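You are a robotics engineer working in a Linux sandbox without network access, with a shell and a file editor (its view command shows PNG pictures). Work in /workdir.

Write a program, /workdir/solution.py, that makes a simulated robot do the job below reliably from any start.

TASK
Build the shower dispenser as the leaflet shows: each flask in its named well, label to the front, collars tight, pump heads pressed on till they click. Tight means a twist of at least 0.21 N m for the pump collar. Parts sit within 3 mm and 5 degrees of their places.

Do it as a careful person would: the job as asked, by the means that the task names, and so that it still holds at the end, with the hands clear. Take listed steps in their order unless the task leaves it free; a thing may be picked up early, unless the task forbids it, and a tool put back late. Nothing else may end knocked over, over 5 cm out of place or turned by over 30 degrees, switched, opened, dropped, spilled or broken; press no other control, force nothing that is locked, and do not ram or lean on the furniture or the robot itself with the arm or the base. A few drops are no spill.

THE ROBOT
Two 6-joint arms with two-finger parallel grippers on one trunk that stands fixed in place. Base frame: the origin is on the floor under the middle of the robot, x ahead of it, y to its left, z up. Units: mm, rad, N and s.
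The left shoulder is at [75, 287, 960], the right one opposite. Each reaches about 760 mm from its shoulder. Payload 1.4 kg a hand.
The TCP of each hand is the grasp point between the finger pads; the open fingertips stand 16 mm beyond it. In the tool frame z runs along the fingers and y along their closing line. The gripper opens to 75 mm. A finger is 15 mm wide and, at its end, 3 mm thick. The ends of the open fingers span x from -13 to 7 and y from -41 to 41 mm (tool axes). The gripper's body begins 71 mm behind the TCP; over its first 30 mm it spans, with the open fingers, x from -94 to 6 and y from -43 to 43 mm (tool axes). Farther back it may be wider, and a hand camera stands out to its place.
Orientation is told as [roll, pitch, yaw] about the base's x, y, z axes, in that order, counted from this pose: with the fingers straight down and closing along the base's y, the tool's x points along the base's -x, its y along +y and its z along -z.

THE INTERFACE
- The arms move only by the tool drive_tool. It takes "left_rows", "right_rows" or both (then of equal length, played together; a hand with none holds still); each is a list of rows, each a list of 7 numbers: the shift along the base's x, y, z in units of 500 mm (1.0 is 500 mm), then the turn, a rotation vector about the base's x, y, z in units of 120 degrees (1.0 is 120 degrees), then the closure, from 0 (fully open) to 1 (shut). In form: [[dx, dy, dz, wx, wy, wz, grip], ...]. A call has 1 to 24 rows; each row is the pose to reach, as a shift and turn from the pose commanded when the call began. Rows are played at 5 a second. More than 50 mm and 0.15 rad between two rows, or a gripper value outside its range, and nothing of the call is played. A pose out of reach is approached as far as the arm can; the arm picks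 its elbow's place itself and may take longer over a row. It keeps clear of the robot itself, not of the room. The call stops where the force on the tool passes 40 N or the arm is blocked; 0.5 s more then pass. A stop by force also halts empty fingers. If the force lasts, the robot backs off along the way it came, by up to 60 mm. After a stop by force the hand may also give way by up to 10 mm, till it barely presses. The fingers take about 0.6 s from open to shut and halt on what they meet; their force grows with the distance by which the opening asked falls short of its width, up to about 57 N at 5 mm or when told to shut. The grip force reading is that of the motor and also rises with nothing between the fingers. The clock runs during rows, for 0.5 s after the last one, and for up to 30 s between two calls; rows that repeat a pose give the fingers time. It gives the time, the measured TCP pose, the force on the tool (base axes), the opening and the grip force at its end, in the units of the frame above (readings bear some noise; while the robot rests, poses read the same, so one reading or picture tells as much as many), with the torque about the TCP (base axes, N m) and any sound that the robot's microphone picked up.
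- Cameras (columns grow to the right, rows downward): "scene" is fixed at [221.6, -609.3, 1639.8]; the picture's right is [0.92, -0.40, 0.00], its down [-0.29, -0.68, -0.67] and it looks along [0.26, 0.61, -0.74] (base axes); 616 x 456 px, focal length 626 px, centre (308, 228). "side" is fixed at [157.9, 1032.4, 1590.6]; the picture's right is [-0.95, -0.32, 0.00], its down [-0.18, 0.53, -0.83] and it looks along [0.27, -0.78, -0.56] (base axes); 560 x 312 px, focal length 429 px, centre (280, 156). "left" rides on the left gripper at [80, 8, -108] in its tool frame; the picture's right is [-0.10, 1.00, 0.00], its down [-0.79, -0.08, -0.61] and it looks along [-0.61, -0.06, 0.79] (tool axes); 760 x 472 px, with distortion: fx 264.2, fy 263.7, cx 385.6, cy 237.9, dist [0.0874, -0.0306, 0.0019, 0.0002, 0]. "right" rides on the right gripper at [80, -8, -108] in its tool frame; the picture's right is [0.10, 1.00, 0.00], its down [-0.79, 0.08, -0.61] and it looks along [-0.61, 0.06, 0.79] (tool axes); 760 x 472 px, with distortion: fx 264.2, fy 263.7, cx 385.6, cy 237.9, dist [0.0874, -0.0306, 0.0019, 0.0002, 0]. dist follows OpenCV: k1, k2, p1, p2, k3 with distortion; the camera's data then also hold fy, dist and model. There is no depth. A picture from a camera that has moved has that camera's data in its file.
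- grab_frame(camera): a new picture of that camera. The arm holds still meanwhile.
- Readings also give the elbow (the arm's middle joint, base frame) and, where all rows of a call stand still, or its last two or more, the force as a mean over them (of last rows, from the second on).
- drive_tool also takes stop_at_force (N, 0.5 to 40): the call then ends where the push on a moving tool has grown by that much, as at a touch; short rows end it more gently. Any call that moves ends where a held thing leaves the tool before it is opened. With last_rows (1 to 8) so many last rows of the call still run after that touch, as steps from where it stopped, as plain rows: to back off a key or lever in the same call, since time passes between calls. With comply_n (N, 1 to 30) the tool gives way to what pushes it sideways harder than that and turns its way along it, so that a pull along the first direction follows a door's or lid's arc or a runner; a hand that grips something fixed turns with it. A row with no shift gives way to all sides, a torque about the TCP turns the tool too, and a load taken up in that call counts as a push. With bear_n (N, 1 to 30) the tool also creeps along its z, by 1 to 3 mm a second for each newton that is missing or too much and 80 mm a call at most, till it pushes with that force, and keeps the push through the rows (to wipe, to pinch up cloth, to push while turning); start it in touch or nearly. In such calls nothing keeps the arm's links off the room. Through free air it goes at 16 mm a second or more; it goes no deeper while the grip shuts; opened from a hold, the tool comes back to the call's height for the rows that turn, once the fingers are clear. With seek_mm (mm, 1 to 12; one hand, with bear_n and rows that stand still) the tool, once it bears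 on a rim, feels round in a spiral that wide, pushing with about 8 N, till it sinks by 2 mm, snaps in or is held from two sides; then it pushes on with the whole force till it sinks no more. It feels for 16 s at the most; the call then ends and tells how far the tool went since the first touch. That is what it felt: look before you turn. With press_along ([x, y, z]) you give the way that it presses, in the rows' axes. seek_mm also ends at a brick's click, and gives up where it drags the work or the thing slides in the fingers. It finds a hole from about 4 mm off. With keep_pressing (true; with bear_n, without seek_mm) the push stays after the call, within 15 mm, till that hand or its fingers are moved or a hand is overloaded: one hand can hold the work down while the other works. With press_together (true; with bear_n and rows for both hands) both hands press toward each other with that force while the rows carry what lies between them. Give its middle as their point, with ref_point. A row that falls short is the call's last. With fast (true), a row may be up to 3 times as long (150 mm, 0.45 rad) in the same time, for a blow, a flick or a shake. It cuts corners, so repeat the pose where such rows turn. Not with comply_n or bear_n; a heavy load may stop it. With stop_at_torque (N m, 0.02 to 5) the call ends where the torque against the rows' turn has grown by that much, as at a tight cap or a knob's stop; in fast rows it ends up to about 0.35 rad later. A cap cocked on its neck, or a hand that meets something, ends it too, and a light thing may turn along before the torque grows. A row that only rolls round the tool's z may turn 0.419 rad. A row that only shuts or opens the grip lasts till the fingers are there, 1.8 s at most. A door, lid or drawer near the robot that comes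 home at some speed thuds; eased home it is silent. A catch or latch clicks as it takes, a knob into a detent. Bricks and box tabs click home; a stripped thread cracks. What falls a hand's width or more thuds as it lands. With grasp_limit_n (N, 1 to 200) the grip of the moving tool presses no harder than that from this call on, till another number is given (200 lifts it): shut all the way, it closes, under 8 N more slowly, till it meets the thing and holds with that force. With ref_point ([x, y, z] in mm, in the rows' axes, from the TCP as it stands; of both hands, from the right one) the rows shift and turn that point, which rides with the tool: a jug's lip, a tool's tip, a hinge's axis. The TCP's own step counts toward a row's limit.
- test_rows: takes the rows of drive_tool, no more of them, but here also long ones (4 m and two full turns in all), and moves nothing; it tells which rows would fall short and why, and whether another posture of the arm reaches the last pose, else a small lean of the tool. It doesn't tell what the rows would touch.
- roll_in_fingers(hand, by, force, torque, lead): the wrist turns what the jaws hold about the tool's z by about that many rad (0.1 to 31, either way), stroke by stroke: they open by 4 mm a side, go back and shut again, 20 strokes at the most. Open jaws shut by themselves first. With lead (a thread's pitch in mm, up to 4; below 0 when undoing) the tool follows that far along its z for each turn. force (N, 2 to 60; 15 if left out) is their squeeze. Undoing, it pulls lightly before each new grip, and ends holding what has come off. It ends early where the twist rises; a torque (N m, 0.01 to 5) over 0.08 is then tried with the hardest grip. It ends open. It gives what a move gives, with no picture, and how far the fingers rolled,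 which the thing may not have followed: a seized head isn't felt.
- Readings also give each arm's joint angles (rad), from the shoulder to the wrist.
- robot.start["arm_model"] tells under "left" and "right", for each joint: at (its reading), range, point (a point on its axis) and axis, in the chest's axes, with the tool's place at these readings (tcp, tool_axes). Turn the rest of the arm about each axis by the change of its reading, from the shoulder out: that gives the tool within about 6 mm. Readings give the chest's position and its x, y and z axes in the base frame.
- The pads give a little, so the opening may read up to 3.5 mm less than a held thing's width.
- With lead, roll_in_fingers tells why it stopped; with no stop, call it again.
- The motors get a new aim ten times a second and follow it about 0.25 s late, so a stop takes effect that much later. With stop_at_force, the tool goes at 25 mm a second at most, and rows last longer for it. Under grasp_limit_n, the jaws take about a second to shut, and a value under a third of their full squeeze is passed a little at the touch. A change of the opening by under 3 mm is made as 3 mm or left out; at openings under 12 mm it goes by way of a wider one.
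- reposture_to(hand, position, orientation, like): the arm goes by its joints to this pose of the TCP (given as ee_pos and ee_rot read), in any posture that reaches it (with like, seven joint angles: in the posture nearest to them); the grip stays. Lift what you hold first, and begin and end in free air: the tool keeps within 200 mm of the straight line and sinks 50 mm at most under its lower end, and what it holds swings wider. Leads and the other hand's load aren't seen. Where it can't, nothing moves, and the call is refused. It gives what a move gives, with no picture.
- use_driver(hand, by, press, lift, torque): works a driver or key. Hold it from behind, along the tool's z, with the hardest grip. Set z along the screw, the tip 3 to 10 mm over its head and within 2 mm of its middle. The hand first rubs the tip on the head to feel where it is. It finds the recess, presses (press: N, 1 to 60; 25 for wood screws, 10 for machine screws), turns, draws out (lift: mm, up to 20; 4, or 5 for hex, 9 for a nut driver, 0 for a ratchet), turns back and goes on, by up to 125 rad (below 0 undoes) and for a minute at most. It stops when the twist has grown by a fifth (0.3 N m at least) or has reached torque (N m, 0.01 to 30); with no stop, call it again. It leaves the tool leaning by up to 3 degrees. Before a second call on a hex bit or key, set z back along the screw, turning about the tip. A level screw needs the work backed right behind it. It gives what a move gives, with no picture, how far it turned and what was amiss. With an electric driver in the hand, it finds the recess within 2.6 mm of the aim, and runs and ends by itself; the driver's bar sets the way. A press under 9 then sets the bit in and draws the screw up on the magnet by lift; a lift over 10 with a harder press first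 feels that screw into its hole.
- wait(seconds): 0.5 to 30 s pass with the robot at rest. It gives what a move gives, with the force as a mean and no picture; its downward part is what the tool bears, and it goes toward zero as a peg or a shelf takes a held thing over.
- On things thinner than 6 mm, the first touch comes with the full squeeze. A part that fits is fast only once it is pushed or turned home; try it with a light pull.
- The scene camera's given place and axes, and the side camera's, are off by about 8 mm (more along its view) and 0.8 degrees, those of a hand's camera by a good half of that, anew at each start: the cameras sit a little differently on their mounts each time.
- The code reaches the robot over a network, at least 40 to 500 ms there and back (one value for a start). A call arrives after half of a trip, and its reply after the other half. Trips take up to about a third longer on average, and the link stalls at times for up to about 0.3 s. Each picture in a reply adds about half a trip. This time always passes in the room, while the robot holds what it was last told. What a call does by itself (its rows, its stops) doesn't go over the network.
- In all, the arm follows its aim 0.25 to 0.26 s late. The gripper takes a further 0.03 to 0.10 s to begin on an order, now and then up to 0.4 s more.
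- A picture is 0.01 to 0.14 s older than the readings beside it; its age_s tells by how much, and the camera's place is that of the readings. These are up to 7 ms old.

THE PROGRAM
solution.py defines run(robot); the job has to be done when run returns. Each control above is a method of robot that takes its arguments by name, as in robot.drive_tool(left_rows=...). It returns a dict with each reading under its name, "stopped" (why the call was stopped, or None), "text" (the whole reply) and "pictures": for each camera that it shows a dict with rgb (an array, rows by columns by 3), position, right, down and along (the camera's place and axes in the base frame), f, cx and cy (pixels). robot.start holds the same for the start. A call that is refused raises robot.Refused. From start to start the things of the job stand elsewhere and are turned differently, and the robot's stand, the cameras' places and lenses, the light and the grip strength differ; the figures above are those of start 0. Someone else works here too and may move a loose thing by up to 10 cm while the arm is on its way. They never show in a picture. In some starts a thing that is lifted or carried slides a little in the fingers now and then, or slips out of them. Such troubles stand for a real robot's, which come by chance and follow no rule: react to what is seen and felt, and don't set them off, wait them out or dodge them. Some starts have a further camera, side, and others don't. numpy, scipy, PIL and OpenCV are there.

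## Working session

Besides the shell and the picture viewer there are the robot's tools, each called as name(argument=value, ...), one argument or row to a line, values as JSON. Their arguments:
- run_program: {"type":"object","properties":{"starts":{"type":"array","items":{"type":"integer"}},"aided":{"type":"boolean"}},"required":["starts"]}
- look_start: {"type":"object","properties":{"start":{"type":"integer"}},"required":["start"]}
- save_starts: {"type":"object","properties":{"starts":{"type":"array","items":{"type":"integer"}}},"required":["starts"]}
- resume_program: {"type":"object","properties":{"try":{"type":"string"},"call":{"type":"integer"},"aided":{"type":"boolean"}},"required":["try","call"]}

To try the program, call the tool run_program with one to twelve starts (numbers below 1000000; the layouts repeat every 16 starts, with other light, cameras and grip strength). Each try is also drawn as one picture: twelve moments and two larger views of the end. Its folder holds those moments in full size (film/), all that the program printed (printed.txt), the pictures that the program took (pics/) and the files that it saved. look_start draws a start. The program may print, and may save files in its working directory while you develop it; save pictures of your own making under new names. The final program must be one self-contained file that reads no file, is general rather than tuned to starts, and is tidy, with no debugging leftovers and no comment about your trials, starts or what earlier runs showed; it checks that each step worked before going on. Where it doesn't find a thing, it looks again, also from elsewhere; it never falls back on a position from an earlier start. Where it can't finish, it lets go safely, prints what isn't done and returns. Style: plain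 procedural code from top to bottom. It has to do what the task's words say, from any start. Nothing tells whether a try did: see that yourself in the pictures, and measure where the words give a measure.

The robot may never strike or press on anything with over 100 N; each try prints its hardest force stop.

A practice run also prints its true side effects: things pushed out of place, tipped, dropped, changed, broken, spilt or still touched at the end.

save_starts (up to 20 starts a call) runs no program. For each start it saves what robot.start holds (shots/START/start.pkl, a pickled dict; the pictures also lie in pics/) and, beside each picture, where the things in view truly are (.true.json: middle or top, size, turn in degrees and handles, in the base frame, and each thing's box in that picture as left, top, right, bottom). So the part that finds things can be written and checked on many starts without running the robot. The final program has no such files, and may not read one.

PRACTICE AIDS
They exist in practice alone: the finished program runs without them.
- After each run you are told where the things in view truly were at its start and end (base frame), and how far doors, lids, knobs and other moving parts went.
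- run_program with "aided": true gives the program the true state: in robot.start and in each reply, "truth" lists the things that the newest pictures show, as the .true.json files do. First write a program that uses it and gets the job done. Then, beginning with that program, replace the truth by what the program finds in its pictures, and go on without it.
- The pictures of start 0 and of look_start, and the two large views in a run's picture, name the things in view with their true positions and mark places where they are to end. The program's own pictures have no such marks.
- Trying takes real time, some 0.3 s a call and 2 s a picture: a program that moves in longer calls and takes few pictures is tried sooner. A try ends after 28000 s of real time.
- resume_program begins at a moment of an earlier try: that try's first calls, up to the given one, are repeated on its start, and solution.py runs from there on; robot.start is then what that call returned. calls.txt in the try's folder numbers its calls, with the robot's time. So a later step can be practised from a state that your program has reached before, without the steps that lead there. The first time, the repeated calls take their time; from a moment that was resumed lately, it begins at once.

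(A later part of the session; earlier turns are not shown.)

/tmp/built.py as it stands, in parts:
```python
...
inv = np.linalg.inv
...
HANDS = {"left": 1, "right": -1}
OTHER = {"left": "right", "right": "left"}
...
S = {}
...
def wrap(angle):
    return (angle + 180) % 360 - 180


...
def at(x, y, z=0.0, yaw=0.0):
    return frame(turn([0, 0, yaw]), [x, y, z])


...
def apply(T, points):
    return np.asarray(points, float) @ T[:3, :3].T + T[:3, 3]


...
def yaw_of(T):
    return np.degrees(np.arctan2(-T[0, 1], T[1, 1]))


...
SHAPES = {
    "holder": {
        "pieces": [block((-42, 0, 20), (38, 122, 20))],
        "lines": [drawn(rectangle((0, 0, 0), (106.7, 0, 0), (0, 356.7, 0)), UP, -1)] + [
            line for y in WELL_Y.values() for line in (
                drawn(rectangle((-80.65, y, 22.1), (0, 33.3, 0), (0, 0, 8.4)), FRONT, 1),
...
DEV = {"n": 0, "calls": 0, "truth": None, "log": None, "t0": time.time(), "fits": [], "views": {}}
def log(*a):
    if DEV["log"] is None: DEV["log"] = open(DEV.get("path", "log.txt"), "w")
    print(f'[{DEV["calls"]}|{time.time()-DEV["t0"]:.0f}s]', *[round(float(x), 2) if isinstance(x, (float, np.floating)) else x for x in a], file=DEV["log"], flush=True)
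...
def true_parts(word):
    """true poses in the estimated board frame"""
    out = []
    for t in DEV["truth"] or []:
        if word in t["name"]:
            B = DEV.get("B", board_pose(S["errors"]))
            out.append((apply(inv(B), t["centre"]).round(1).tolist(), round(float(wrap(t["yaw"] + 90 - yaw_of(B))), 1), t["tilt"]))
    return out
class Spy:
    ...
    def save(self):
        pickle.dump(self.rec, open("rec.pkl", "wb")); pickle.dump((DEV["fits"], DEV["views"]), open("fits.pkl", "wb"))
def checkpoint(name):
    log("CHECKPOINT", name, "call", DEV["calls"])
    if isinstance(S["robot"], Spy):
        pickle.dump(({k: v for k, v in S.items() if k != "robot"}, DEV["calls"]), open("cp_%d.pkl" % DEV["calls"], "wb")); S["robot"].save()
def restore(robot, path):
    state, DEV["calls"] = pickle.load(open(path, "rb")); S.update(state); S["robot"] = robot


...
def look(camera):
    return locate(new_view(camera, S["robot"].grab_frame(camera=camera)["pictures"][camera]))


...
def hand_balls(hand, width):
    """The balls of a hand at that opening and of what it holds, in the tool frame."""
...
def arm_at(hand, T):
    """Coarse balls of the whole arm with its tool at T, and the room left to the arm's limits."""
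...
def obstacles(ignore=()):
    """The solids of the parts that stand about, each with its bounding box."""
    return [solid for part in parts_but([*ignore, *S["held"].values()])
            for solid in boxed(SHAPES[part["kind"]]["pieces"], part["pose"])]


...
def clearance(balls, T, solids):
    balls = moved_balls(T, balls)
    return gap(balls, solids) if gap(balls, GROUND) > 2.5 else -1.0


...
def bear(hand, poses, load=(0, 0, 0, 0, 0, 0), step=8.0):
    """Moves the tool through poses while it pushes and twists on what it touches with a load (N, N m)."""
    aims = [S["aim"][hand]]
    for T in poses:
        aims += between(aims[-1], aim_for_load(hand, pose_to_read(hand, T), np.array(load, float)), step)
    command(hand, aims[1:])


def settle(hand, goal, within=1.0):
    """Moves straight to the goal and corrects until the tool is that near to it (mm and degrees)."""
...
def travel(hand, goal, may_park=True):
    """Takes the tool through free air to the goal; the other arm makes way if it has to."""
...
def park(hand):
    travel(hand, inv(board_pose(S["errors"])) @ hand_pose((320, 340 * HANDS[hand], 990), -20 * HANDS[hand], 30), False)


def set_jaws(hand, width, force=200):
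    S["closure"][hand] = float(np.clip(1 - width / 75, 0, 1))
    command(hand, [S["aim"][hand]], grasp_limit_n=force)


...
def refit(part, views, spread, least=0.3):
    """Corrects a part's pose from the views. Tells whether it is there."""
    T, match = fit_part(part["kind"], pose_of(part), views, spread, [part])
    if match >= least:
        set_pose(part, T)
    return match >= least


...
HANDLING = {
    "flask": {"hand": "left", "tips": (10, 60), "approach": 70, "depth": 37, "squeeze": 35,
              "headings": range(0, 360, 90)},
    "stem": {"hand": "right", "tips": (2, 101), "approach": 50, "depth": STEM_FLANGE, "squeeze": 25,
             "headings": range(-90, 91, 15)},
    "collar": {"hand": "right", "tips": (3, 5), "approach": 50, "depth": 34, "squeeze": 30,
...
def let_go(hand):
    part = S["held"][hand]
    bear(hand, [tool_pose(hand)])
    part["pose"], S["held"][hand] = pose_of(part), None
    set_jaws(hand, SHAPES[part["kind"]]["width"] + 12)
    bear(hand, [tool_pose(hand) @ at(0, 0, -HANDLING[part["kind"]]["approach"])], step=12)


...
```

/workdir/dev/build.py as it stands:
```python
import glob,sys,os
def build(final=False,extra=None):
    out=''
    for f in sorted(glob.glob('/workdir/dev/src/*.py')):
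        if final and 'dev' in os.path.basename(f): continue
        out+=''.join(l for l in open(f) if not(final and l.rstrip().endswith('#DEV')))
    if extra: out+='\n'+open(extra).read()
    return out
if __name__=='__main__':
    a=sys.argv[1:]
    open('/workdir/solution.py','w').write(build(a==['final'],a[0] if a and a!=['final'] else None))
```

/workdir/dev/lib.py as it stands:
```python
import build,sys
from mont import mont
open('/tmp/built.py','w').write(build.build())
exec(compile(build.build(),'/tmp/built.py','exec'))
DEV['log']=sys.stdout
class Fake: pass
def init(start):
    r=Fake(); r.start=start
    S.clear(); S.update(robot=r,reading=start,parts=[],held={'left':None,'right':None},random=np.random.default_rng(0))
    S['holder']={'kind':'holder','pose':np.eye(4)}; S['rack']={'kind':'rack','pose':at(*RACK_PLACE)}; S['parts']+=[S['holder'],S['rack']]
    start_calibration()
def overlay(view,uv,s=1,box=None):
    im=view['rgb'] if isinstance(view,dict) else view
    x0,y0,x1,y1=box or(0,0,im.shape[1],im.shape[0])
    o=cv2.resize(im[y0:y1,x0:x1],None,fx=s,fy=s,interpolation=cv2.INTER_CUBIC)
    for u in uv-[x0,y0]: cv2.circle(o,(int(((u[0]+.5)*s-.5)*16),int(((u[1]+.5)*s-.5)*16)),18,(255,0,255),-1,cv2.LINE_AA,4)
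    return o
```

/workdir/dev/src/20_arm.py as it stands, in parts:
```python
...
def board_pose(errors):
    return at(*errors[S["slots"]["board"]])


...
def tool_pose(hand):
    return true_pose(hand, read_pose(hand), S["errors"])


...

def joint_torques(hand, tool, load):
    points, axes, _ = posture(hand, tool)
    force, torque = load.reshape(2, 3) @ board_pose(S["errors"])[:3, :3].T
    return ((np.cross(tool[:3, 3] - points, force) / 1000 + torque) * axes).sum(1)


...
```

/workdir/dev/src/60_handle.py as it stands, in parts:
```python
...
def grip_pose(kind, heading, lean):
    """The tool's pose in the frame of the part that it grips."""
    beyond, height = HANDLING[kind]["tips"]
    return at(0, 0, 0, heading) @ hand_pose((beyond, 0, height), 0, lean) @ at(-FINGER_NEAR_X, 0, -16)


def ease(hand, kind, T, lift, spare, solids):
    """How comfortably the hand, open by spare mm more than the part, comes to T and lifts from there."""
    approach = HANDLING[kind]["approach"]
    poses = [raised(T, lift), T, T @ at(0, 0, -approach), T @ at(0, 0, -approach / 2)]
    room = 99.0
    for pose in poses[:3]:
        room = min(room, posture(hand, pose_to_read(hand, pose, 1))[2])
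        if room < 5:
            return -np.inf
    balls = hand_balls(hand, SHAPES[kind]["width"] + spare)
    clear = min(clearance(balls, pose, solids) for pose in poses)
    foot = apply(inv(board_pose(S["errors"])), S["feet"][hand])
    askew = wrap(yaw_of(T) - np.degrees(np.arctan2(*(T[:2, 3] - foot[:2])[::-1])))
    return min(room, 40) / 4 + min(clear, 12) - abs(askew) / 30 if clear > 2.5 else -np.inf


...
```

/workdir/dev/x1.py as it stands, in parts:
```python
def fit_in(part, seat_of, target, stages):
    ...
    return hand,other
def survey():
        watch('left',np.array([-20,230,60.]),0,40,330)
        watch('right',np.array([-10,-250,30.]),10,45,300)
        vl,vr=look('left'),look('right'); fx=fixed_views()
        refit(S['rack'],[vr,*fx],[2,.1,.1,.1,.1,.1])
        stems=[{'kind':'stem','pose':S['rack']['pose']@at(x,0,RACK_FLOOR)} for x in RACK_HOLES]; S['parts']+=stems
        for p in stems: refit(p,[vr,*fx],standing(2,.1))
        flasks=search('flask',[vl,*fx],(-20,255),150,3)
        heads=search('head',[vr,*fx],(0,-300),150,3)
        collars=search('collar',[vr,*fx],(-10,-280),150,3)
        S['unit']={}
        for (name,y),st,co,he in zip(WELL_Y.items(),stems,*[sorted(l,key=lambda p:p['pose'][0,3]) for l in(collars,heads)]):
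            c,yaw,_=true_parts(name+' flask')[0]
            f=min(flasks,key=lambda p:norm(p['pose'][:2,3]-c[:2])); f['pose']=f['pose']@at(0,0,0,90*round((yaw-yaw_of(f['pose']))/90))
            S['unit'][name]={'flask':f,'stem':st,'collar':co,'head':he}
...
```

View /workdir/v/a.png

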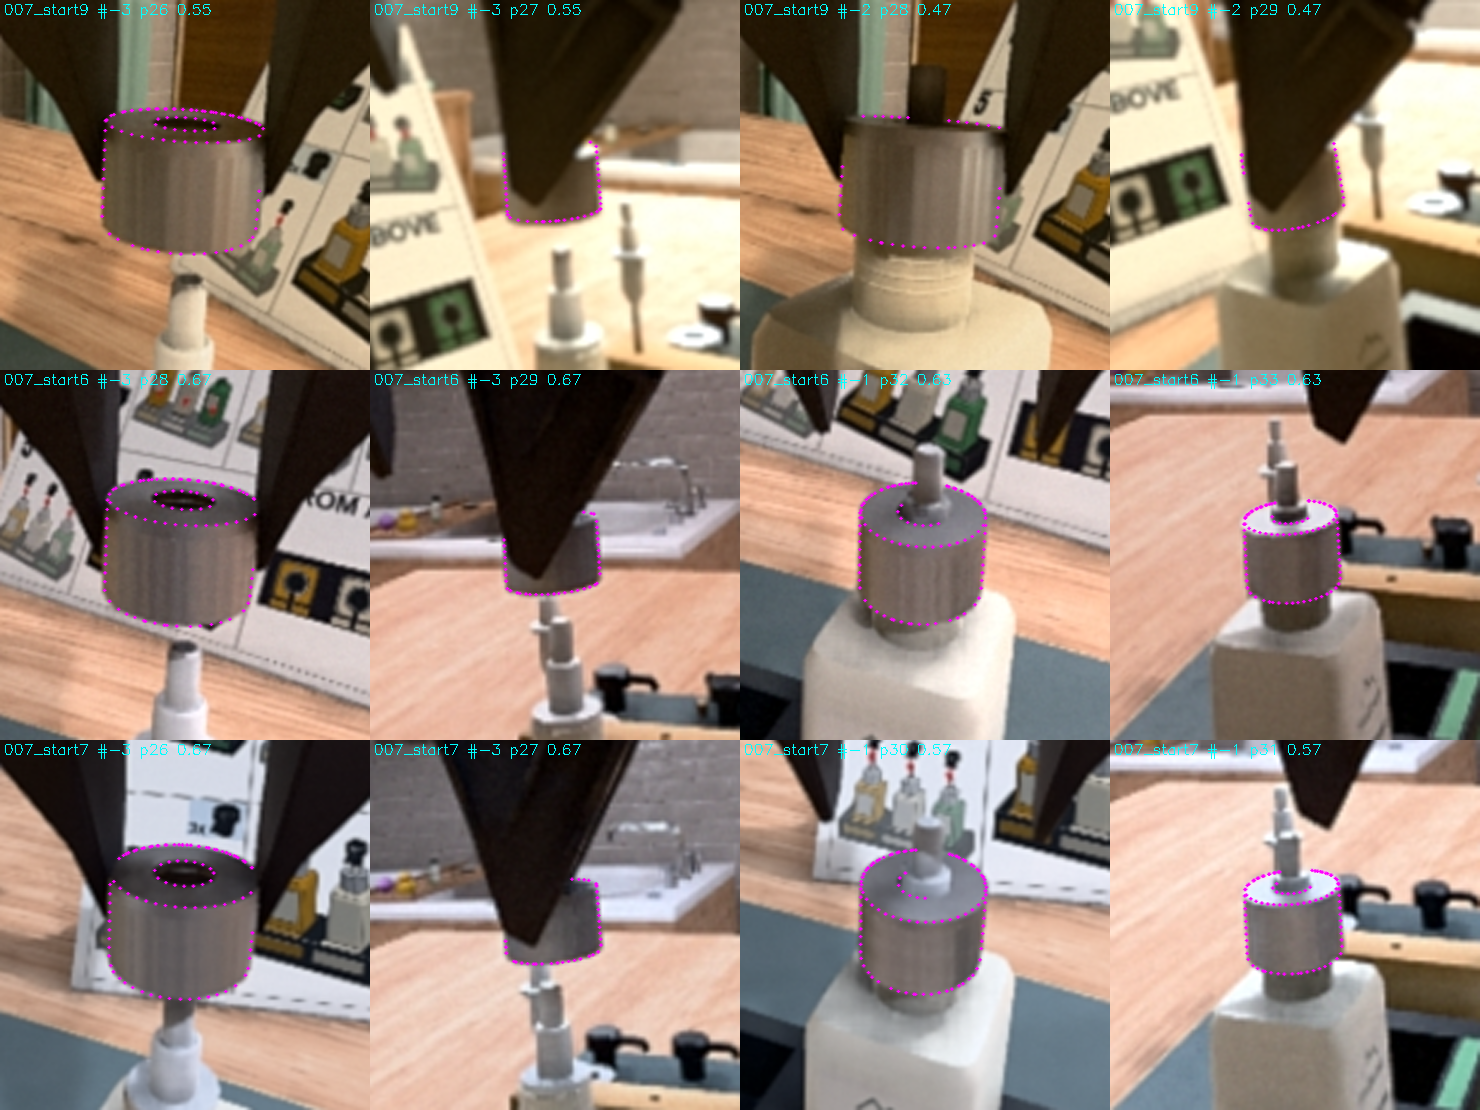

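```bash
cd /workdir/dev
cat > src/70_screw.py <<'E'


# ---------------------------------------------------------------- screwing a collar down

def choose_stroke(collar):
    """The hand, its lean and the widest range of headings through which it can turn the collar."""
    solids, here, choices = obstacles([collar]), at(*collar["pose"][:3, 3]), []
    for hand, lean in itertools.product(HANDS, range(15, 61, 5)):
        balls, first = hand_balls(hand, SHAPES["collar"]["width"] + 10), None
        for heading in range(130, -131, -5):
            T = here @ grip_pose("collar", heading, lean)
            if arm_at(hand, T)[1] < 8 or clearance(balls, T, solids) < 6:
                first = None
                continue
            first = heading if first is None else min(first, heading + 120)
            choices.append((first - heading - 4 * lean - abs(askew(hand, T) + (first - heading) / 2) / 5,
                            hand, lean, first, heading))
    log("stroke", max(choices))  #DEV
    return max(choices)[1:]
E
python3 - <<'E'
p='src/60_handle.py'; s=open(p).read()
s=s.replace('''    foot = apply(inv(board_pose(S["errors"])), S["feet"][hand])
    askew = wrap(yaw_of(T) - np.degrees(np.arctan2(*(T[:2, 3] - foot[:2])[::-1])))
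''','').replace("abs(askew)","abs(askew(hand, T))")
open(p,'w').write(s)
p='src/20_arm.py'; s=open(p).read()
s=s.replace('''def joint_torques(''','''def foot_of(hand):
    return apply(inv(board_pose(S["errors"])), S["feet"][hand])


def askew(hand, T):
    """The angle between a tool's heading and the way in which its arm reaches out."""
    out = T[:3, 3] - foot_of(hand)
    return wrap(yaw_of(T) - np.degrees(np.arctan2(out[1], out[0])))


def joint_torques(''')
open(p,'w').write(s)
E
cat > x3.py <<'E'
def tc(word):
    return [t for t in true_parts(word) if abs(t[0][1])<130]
def run(robot):
    robot=Spy(robot)
    try:
        restore(robot,'/workdir/runs/007_start9/cp_81.pkl'); u=S['unit']['conditioner']; c=u['collar']
        hand,lean,first,last=choose_stroke(c); other=OTHER[hand]
        centre=c['pose'][:3,3].copy()
        G=lambda h:at(*centre)@grip_pose('collar',h,lean)
        park(other); travel(hand,G(first)@at(0,0,-50)); set_jaws(hand,45); settle(hand,G(first)@at(0,0,-5),2)
        refit(c,[look(hand)],[1,1,1,.1,.1,.1])
        for k in range(8):
            settle(hand,G(first),1.2); set_jaws(hand,0,10)
            base=tool_pose(hand); mid=apply(base@inv(grip_pose('collar',0,lean)),(0,0,0)); log('mid',mid,tc('collar'),tc('flask'),tc('holder'))
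            for h in np.linspace(first,last,5)[1:]:
                h0=yaw_of(tool_pose(hand)); centre[2]=apply(tool_pose(hand)@inv(grip_pose('collar',0,lean)),(0,0,0))[2]
                bear(hand,[G(a) for a in np.linspace(h0,h,7)[1:]],(0,0,-1.5,0,0,0),30)
                log(S['reading'][hand+'_ft_torque'],tc('collar'))
            bear(hand,[tool_pose(hand)]); set_jaws(hand,43)
            centre[2]=tc('collar')[0][0][2]-11
            bear(hand,[G(a) for a in np.linspace(last,first,19)[1:]],step=30)
        checkpoint('screwed')
    finally: robot.save()
E
python3 build.py x3.py
```

```text
(no output)
```

resume_program(
  try="007_start9",
  call=81,
  aided=true,
)

```text
start 9: the program ran to its end; ended at 287 s after 76 calls; force stops 0; side effects: none; picture: runs/008_start9/film.png
truly, at the start (base frame, mm): shampoo flask middle [485.0, 227.0, 811.0], turned -90.0 degrees; pump stem middle [469.0, -163.0, 818.0], turned -90.0 degrees; conditioner flask middle [580.0, 282.0, 811.0], turned -90.0 degrees; pump stem middle [537.0, -163.0, 818.0], turned -90.0 degrees; shower gel flask middle [491.0, 322.0, 811.0], turned 131.0 degrees; pump stem middle [605.0, -164.0, 818.0], turned -90.0 degrees; pump collar middle [468.0, -228.0, 763.0], turned -90.0 degrees; pump head middle [465.0, -304.0, 766.0], turned 173.0 degrees; pump collar middle [536.0, -228.0, 763.0], turned -90.0 degrees; pump head middle [539.0, -293.0, 766.0], turned -90.0 degrees; pump collar middle [611.0, -244.0, 763.0], turned -119.0 degrees; pump head middle [607.0, -294.0, 766.0], turned -90.0 degrees; dispenser holder middle [506.0, 27.0, 772.0], turned -90.0 degrees; dispenser kit board middle [548.0, 27.0, 766.0], turned -90.0 degrees
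truly, at the end (base frame, mm): shampoo flask middle [485.0, 227.0, 811.0], turned -90.0 degrees; pump stem middle [469.0, -163.0, 818.0], turned -90.0 degrees; conditioner flask middle [508.0, 27.0, 819.0], turned -92.0 degrees; pump stem middle [509.0, 27.0, 847.0], turned -79.0 degrees; shower gel flask middle [491.0, 322.0, 811.0], turned 131.0 degrees; pump stem middle [605.0, -164.0, 818.0], turned -90.0 degrees; pump collar middle [468.0, -228.0, 763.0], turned -90.0 degrees; pump head middle [465.0, -304.0, 766.0], turned 173.0 degrees; pump collar middle [508.0, 27.0, 874.0], turned 59.0 degrees; pump head middle [539.0, -293.0, 766.0], turned -90.0 degrees; pump collar middle [611.0, -244.0, 763.0], turned -119.0 degrees; pump head middle [607.0, -294.0, 766.0], turned -90.0 degrees; dispenser holder middle [506.0, 27.0, 772.0], turned -90.0 degrees; dispenser kit board middle [548.0, 27.0, 766.0], turned -90.0 degrees; dispenser leaflet middle [847.0, 7.0, 873.0], turned -105.0 degrees; sauna pail kit board middle [558.0, 27.0, 484.0], turned -90.0 degrees
```

```bash
cd /workdir/dev; ./lg < ../runs/008_start9/log.txt | grep -v " cal " > /tmp/o.txt; sed -n '1,32p' /tmp/o.txt; grep mid /tmp/o.txt; tail -26 /tmp/o.txt
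```

```text
[81] stroke (np.float64(-0.1292880615987883),'left',30,30,-90)
[82] r 12 at [-228.3 -367.4 238.4] az 20.9 ln 30.1 lag [-1.1 -1.7 0.5 -0.1] F [0,-0.3,-0.6] Tz -0.04 w 45.0 0 
[83] l 12 at [-61.1 -11.3 186.5] az 29.8 ln 30 lag [-0.9 0.8 2. -0.2] F [1.8,-2.2,-1.0] Tz 0.02 w 74.9 0 
[84] l 1 at [-60.4 -10.9 183.4] az 29.8 ln 29.8 lag [-0.2 1.1 -1.1 -0.2] F [2.0,-0.8,1.0] Tz -0.01 w 45.0 0 
[85] l 4 at [-41.4 -1.2 148.6] az 30.2 ln 30.2 lag [-0.4 0.4 0.9 0] F [-3.9,2.9,-0.9] Tz 0 w 45.0 0 
[86] l 1 at [-41.5 -1. 146.1] az 30.2 ln 30.2 lag [-0.7 0 0.5 0.2] F [1.0,-0.5,-0.6] Tz 0.03 w 45.0 0 
[87] fit#0 collar [1] dx [-1.1 -0.1 0.2 0 0 0] -> [-41.2 -0.5 119.9 -1.1 1.1 18.3] 0.31
[88] l 1 at [-38.9 1.5 142.3] az 30 ln 29.8 lag [-0.6 0.8 0.6 0.2] F [-3.4,3.1,-0.4] Tz 0.05 w 45.0 0 
[89] l 1 at [-39. 1.3 140] az 29.6 ln 29.7 lag [-0.7 0.6 -1.7 -0.1] F [0.9,-1.5,-0.8] Tz -0.01 w 33.1 14 
[89] mid [-40.38 0.71 117.42] [([-40,0,130],18.0,0)] [([-40,1.0,67.0],-1.0,0)] [([-42.0,0,20],0,0)]
[90] l 6 at [-40.1 0.1 139.1] az 0.4 ln 30.2 lag [0.8 -0.6 0.9 0.4] F [2.1,-2.7,3.1] Tz 0.05 w 33.1 13 
[90] [-0.03,0.02,0.05] [([-40,0,130],-11.0,0)]
[91] l 6 at [-39.4 0 137.9] az -29.8 ln 29.7 lag [1.8 -0.5 0.9 0.3] F [-3.0,2.2,-0.1] Tz 0.07 w 33.1 13 
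[91] [-0.05,-0.08,0.07] [([-40,0,130],-41.0,0)]
[92] l 6 at [-39.3 -0.8 137.8] az -59.7 ln 29.7 lag [1.9 -0.9 1.7 0.3] F [-2.4,1.2,-0.8] Tz 0.05 w 33.1 13 
[92] [-0.04,0.01,0.05] [([-40,-1.0,130],-70,0)]
[93] l 6 at [-39.9 -0.8 137.5] az -89.7 ln 29.8 lag [1.2 -0.5 1.2 0.2] F [-3.3,0.6,-1.5] Tz 0.04 w 33.1 13 
[93] [-0.02,0,0.04] [([-41.0,0,129.0],-100,1)]
[94] l 1 at [-39.9 -1. 137.9] az -89.7 ln 29.8 lag [0 -0.2 0.4 0] F [-0.1,-0.1,-1.0] Tz 0.02 w 33.1 13 
[95] l 1 at [-40.3 -1.2 137.1] az -89.7 ln 29.8 lag [-0.4 -0.4 -0.4 0] F [0.7,-0.6,0.2] Tz 0.05 w 43.2 0 
[96] l 18 at [-38.7 2.3 139.6] az 29.7 ln 30 lag [0.3 1.7 -1. -0.2] F [3.9,-2.8,-0.2] Tz -0.03 w 43.2 0 
[97] l 1 at [-39. -0.9 141.5] az 30 ln 29.8 lag [0.4 0.1 0 -0.2] F [-2.7,2.3,-0.8] Tz -0.03 w 43.2 0 
[98] l 1 at [-38.8 0.5 139.9] az 30.2 ln 29.8 lag [0.6 0 -0.7 0] F [2.3,-1.2,1.1] Tz 0.01 w 43.2 0 
[99] l 1 at [-38.1 0.5 140.7] az 30.3 ln 30.1 lag [1.3 0 0.1 0.1] F [0.6,-0.5,1.3] Tz -0.01 w 33.1 9 
[99] mid [-39.25 -0.18 118.13] [([-39.0,0,129.0],-100,0)] [([-40,0,67.0],-2.0,0)] [([-42.0,0,20],0,0)]
[100] l 6 at [-37.4 -0.7 140.4] az 0.6 ln 30.3 lag [3.4 -1.4 1.6 0.6] F [2.0,-1.7,2.4] Tz 0.05 w 32.8 8 
[100] [-0.1,-0.01,0.05] [([-40,-1.0,129.0],-127.0,1)]
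[101] l 6 at [-38.6 -1.2 140.2] az -29.8 ln 30.1 lag [2.6 -1.7 1.7 0.2] F [2.5,-0.7,1.1] Tz 0.04 w 32.8 8 
[101] [0.01,0.03,0.04] [([-41.0,0,129.0],-157.0,1)]
[102] l 6 at [-39.8 -1.3 139.2] az -59.6 ln 30 lag [1.4 -1.4 0.8 0.3] F [-2.4,0.9,-1.1] Tz 0.09 w 32.8 8 
[102] [0,0,0.09] [([-42.0,1.0,129.0],173.0,1)]
[103] l 6 at [-39.3 -1.8 138.8] az -89.8 ln 29.9 lag [1.7 -1.5 1.1 0.2] F [-2.8,2.1,0.7] Tz 0.08 w 32.8 8 
[89] mid [-40.38 0.71 117.42] [([-40,0,130],18.0,0)] [([-40,1.0,67.0],-1.0,0)] [([-42.0,0,20],0,0)]
[99] mid [-39.25 -0.18 118.13] [([-39.0,0,129.0],-100,0)] [([-40,0,67.0],-2.0,0)] [([-42.0,0,20],0,0)]
[107] mid [-39.61 0.14 117.93] [([-40,0,128.0],143.0,0)] [([-40,0,67.0],-2.0,0)] [([-42.0,0,20],0,0)]
[116] mid [-40.01 -0.19 115.22] [([-40,0,128.0],24.0,0)] [([-40,0,68.0],-2.0,0)] [([-42.0,0,20],0,0)]
[125] mid [-40.24 -0.66 114.11] [([-40,0,127.0],-91.0,0)] [([-40,0,68.0],-3.0,0)] [([-42.0,0,20],0,0)]
[134] mid [-39.64 -0.64 113.59] [([-40,0,127.0],149.0,0)] [([-40,0,68.0],-3.0,0)] [([-42.0,0,20],0,0)]
[142] mid [-38.97 0.52 113.1] [([-40,0,125.0],30,0)] [([-40,0,67.0],-3.0,0)] [([-42.0,0,20],0,0)]
[150] mid [-39.29 -1. 113.05] [([-39.0,0,123.0],-90,0)] [([-40,0,67.0],-3.0,0)] [([-42.0,0,20],0,0)]
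[142] mid [-38.97 0.52 113.1] [([-40,0,125.0],30,0)] [([-40,0,67.0],-3.0,0)] [([-42.0,0,20],0,0)]
[143] l 6 at [-38.1 0 134.5] az 0.6 ln 30 lag [2.7 -0.7 0.8 0.6] F [-1.7,0,0] Tz 0.04 w 32.4 13 
[143] [-0.07,-0.08,0.04] [([-40,0,124.0],0,0)]
[144] l 6 at [-37.6 -0.9 134.1] az -29.7 ln 29.9 lag [3.6 -1.4 1.6 0.3] F [-1.5,0.1,0.4] Tz 0.04 w 32.4 12 
[144] [-0.06,-0.04,0.04] [([-40,0,124.0],-30,0)]
[145] l 6 at [-38.6 -2. 133.5] az -59.6 ln 29.9 lag [2.7 -2.1 1.2 0.4] F [-4.0,1.6,-0.5] Tz 0.04 w 32.4 13 
[145] [-0.06,-0.07,0.04] [([-40,0,124.0],-60,0)]
[146] l 6 at [-39.2 -2. 133.7] az -89.9 ln 30 lag [1.9 -1.7 1.6 0.1] F [-1.3,0.3,0.2] Tz 0.04 w 32.4 13 
[146] [-0.05,-0.02,0.04] [([-40,0,124.0],-90,0)]
[147] l 1 at [-39.4 -2.7 134.] az -89.8 ln 30 lag [-0.2 -0.7 0.3 0.1] F [-2.2,1.0,-0.4] Tz 0 w 32.4 13 
[148] l 1 at [-38.7 -2.8 134.8] az -89.8 ln 30 lag [0.5 -0.8 1.1 0.1] F [-1.3,1.3,-0.1] Tz -0.02 w 43.6 0 
[149] l 18 at [-39.1 0.4 135.4] az 29.9 ln 29.9 lag [-0.1 -0.2 0.8 -0.1] F [-2.8,3.1,-0.6] Tz 0 w 43.6 0 
[150] l 1 at [-38.1 -0.3 135.6] az 30 ln 30 lag [0.9 -0.9 1. 0] F [-2.1,0.6,-1.5] Tz -0.01 w 33.1 8 
[150] mid [-39.29 -1. 113.05] [([-39.0,0,123.0],-90,0)] [([-40,0,67.0],-3.0,0)] [([-42.0,0,20],0,0)]
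[151] l 6 at [-37.7 0 135.2] az 0.8 ln 30.1 lag [3.1 -0.7 1.5 0.9] F [1.3,-0.9,1.2] Tz 0.04 w 33.1 8 
[151] [-0.02,0.02,0.04] [([-40,0,123.0],-120,0)]
[152] l 6 at [-38.1 -1. 135.] az -29.7 ln 29.9 lag [3.1 -1.5 1.8 0.3] F [3.5,-1.7,1.0] Tz 0.02 w 33.1 8 
[152] [0,0.03,0.02] [([-40,0,123.0],-150,0)]
[153] l 6 at [-38.9 -0.8 134.5] az -59.5 ln 29.6 lag [2.4 -0.9 1.3 0.5] F [-2.8,1.1,0.4] Tz 0.09 w 33.1 8 
[153] [0,-0.05,0.09] [([-41.0,1.0,123.0],179.0,1)]
[154] l 6 at [-39.1 -1.7 133.9] az -89.6 ln 29.4 lag [2. -1.4 0.9 0.3] F [-2.3,1.0,0.4] Tz 0.04 w 33.1 8 
[154] [0.02,-0.02,0.04] [([-40,1.0,122.0],149.0,0)]
[155] l 1 at [-38.9 -2.7 134.7] az -89.7 ln 29.4 lag [0.1 -1. 0.8 -0.1] F [-1.2,1.2,-0.7] Tz 0 w 33.1 8 
[156] l 1 at [-38.1 -3.1 134.9] az -89.7 ln 29.4 lag [0.9 -1.4 1. -0.1] F [-2.1,1.1,0.7] Tz 0.03 w 43.2 0 
[157] l 18 at [-38.4 0.3 135.9] az 29.9 ln 30.1 lag [0.6 -0.3 2.3 -0.1] F [2.4,-2.5,1.7] Tz -0.05 w 43.2 0 
[157] CHECKPOINT screwed call 157
```

```bash
cd /workdir/dev; tail -2 ../runs/008_start9/calls.txt | cut -c1-200
python3 - <<'E'
s=open('x1.py').read(); s=s[:s.index('def survey')]
s+='''
def tc(word):
    return [t for t in true_parts(word) if abs(t[0][1])<130]
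def run(robot):
    robot=Spy(robot)
    try:
        restore(robot,'/workdir/runs/008_start9/cp_157.pkl'); u=S['unit']['conditioner']; c=u['collar']
        hand,lean,first,last='left',30,30,-90; other=OTHER[hand]
        centre=np.array([-40.2,0,111.]); look(hand)
        G=lambda h:at(*centre)@grip_pose('collar',h,lean)
        def stroke(first,last,force,n):
            settle(hand,G(first),1.5); set_jaws(hand,0,force); y0=tc('collar')[0][1]
            log('mid',force,tc('collar'),tc('flask'),tc('holder'))
            for h in np.linspace(first,last,n+1)[1:]:
                h0=yaw_of(tool_pose(hand))
                bear(hand,[G(a) for a in np.linspace(h0,h,int((h0-h)/6)+2)[1:]],(0,0,-1.5,0,0,0),30)
                log('   ',tc('collar'),tc('holder')[0][1])
                if abs(tc('holder')[0][1])>3: break
            bear(hand,[tool_pose(hand)]); set_jaws(hand,43)
            centre[2]=tc('collar')[0][0][2]-11
            bear(hand,[G(a) for a in np.linspace(yaw_of(tool_pose(hand)),first,int((first-last)/6.6)+2)[1:]],step=30)
            return abs(wrap(tc('collar')[0][1]-y0))
        for k in range(4):
            if stroke(30,-90,10,4)<100: break
        stroke(-10,-40,15,5)
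        bear(hand,[G(-10)@at(0,0,-50)],step=12); c['pose']=at(*centre)
        checkpoint('tight'); park('left')
        HANDLING['head']['depth']=14
        h,o=fit_in(u['head'],lambda:at(-40,0,146),None,[10,7,4])
        T=tool_pose(h)
        for f in (4,8,12,16,20,24,28):
            bear(h,[T,T,T],(0,0,-f,0,0,0)); log(f,tc('head'),tc('stem'),tc('flask'))
            if 'click' in S['reading']['text']: log(S['reading']['text'][-300:], list(S['reading'])); break
        refit(u['head'],[look(h),look(o)],[3,3,5,3,3,3])
        bear(h,[T]); let_go(h); refit(u['head'],[look(h),look(o)],[3,3,5,3,3,3]); log(tc('head'),tc('stem'))
        checkpoint('head'); park('right')
        travel(hand,G(10)@at(0,0,-50)); set_jaws(hand,45); settle(hand,G(10)@at(0,0,-5),2); look(hand)
        for f in (20,30,200): stroke(10,-14,f,6)
    finally: robot.save()
'''
open('x4.py','w').write(s)
E
python3 build.py x4.py
```

```text
156 282.1 s drive_tool
157 286.5 s drive_tool
```

resume_program(
  try="008_start9",
  call=157,
  aided=true,
)

```text
start 9: the program ran to its end; ended at 449 s after 105 calls; force stops 0; side effects: none; picture: runs/009_start9/film.png
truly, at the start (base frame, mm): shampoo flask middle [485.0, 227.0, 811.0], turned -90.0 degrees; pump stem middle [469.0, -163.0, 818.0], turned -90.0 degrees; conditioner flask middle [580.0, 282.0, 811.0], turned -90.0 degrees; pump stem middle [537.0, -163.0, 818.0], turned -90.0 degrees; shower gel flask middle [491.0, 322.0, 811.0], turned 131.0 degrees; pump stem middle [605.0, -164.0, 818.0], turned -90.0 degrees; pump collar middle [468.0, -228.0, 763.0], turned -90.0 degrees; pump head middle [465.0, -304.0, 766.0], turned 173.0 degrees; pump collar middle [536.0, -228.0, 763.0], turned -90.0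 degrees; pump head middle [539.0, -293.0, 766.0], turned -90.0 degrees; pump collar middle [611.0, -244.0, 763.0], turned -119.0 degrees; pump head middle [607.0, -294.0, 766.0], turned -90.0 degrees; dispenser holder middle [506.0, 27.0, 772.0], turned -90.0 degrees; dispenser kit board middle [548.0, 27.0, 766.0], turned -90.0 degrees
truly, at the end (base frame, mm): shampoo flask middle [485.0, 227.0, 811.0], turned -90.0 degrees; pump stem middle [469.0, -163.0, 818.0], turned -90.0 degrees; conditioner flask middle [508.0, 27.0, 819.0], turned -93.0 degrees; pump stem middle [508.0, 27.0, 847.0], turned -81.0 degrees; shower gel flask middle [491.0, 322.0, 811.0], turned 131.0 degrees; pump stem middle [605.0, -164.0, 818.0], turned -90.0 degrees; pump collar middle [468.0, -228.0, 763.0], turned -90.0 degrees; pump head middle [465.0, -304.0, 766.0], turned 173.0 degrees; pump collar middle [508.0, 27.0, 873.0], turned -86.0 degrees; pump head middle [496.0, 28.0, 912.0], turned -94.0 degrees; pump collar middle [611.0, -244.0, 763.0], turned -119.0 degrees; pump head middle [607.0, -294.0, 766.0], turned -90.0 degrees; dispenser holder middle [506.0, 27.0, 772.0], turned -91.0 degrees; dispenser kit board middle [548.0, 27.0, 766.0], turned -90.0 degrees; dispenser leaflet middle [847.0, 7.0, 873.0], turned -105.0 degrees; sauna pail kit board middle [558.0, 27.0, 484.0], turned -90.0 degrees
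```

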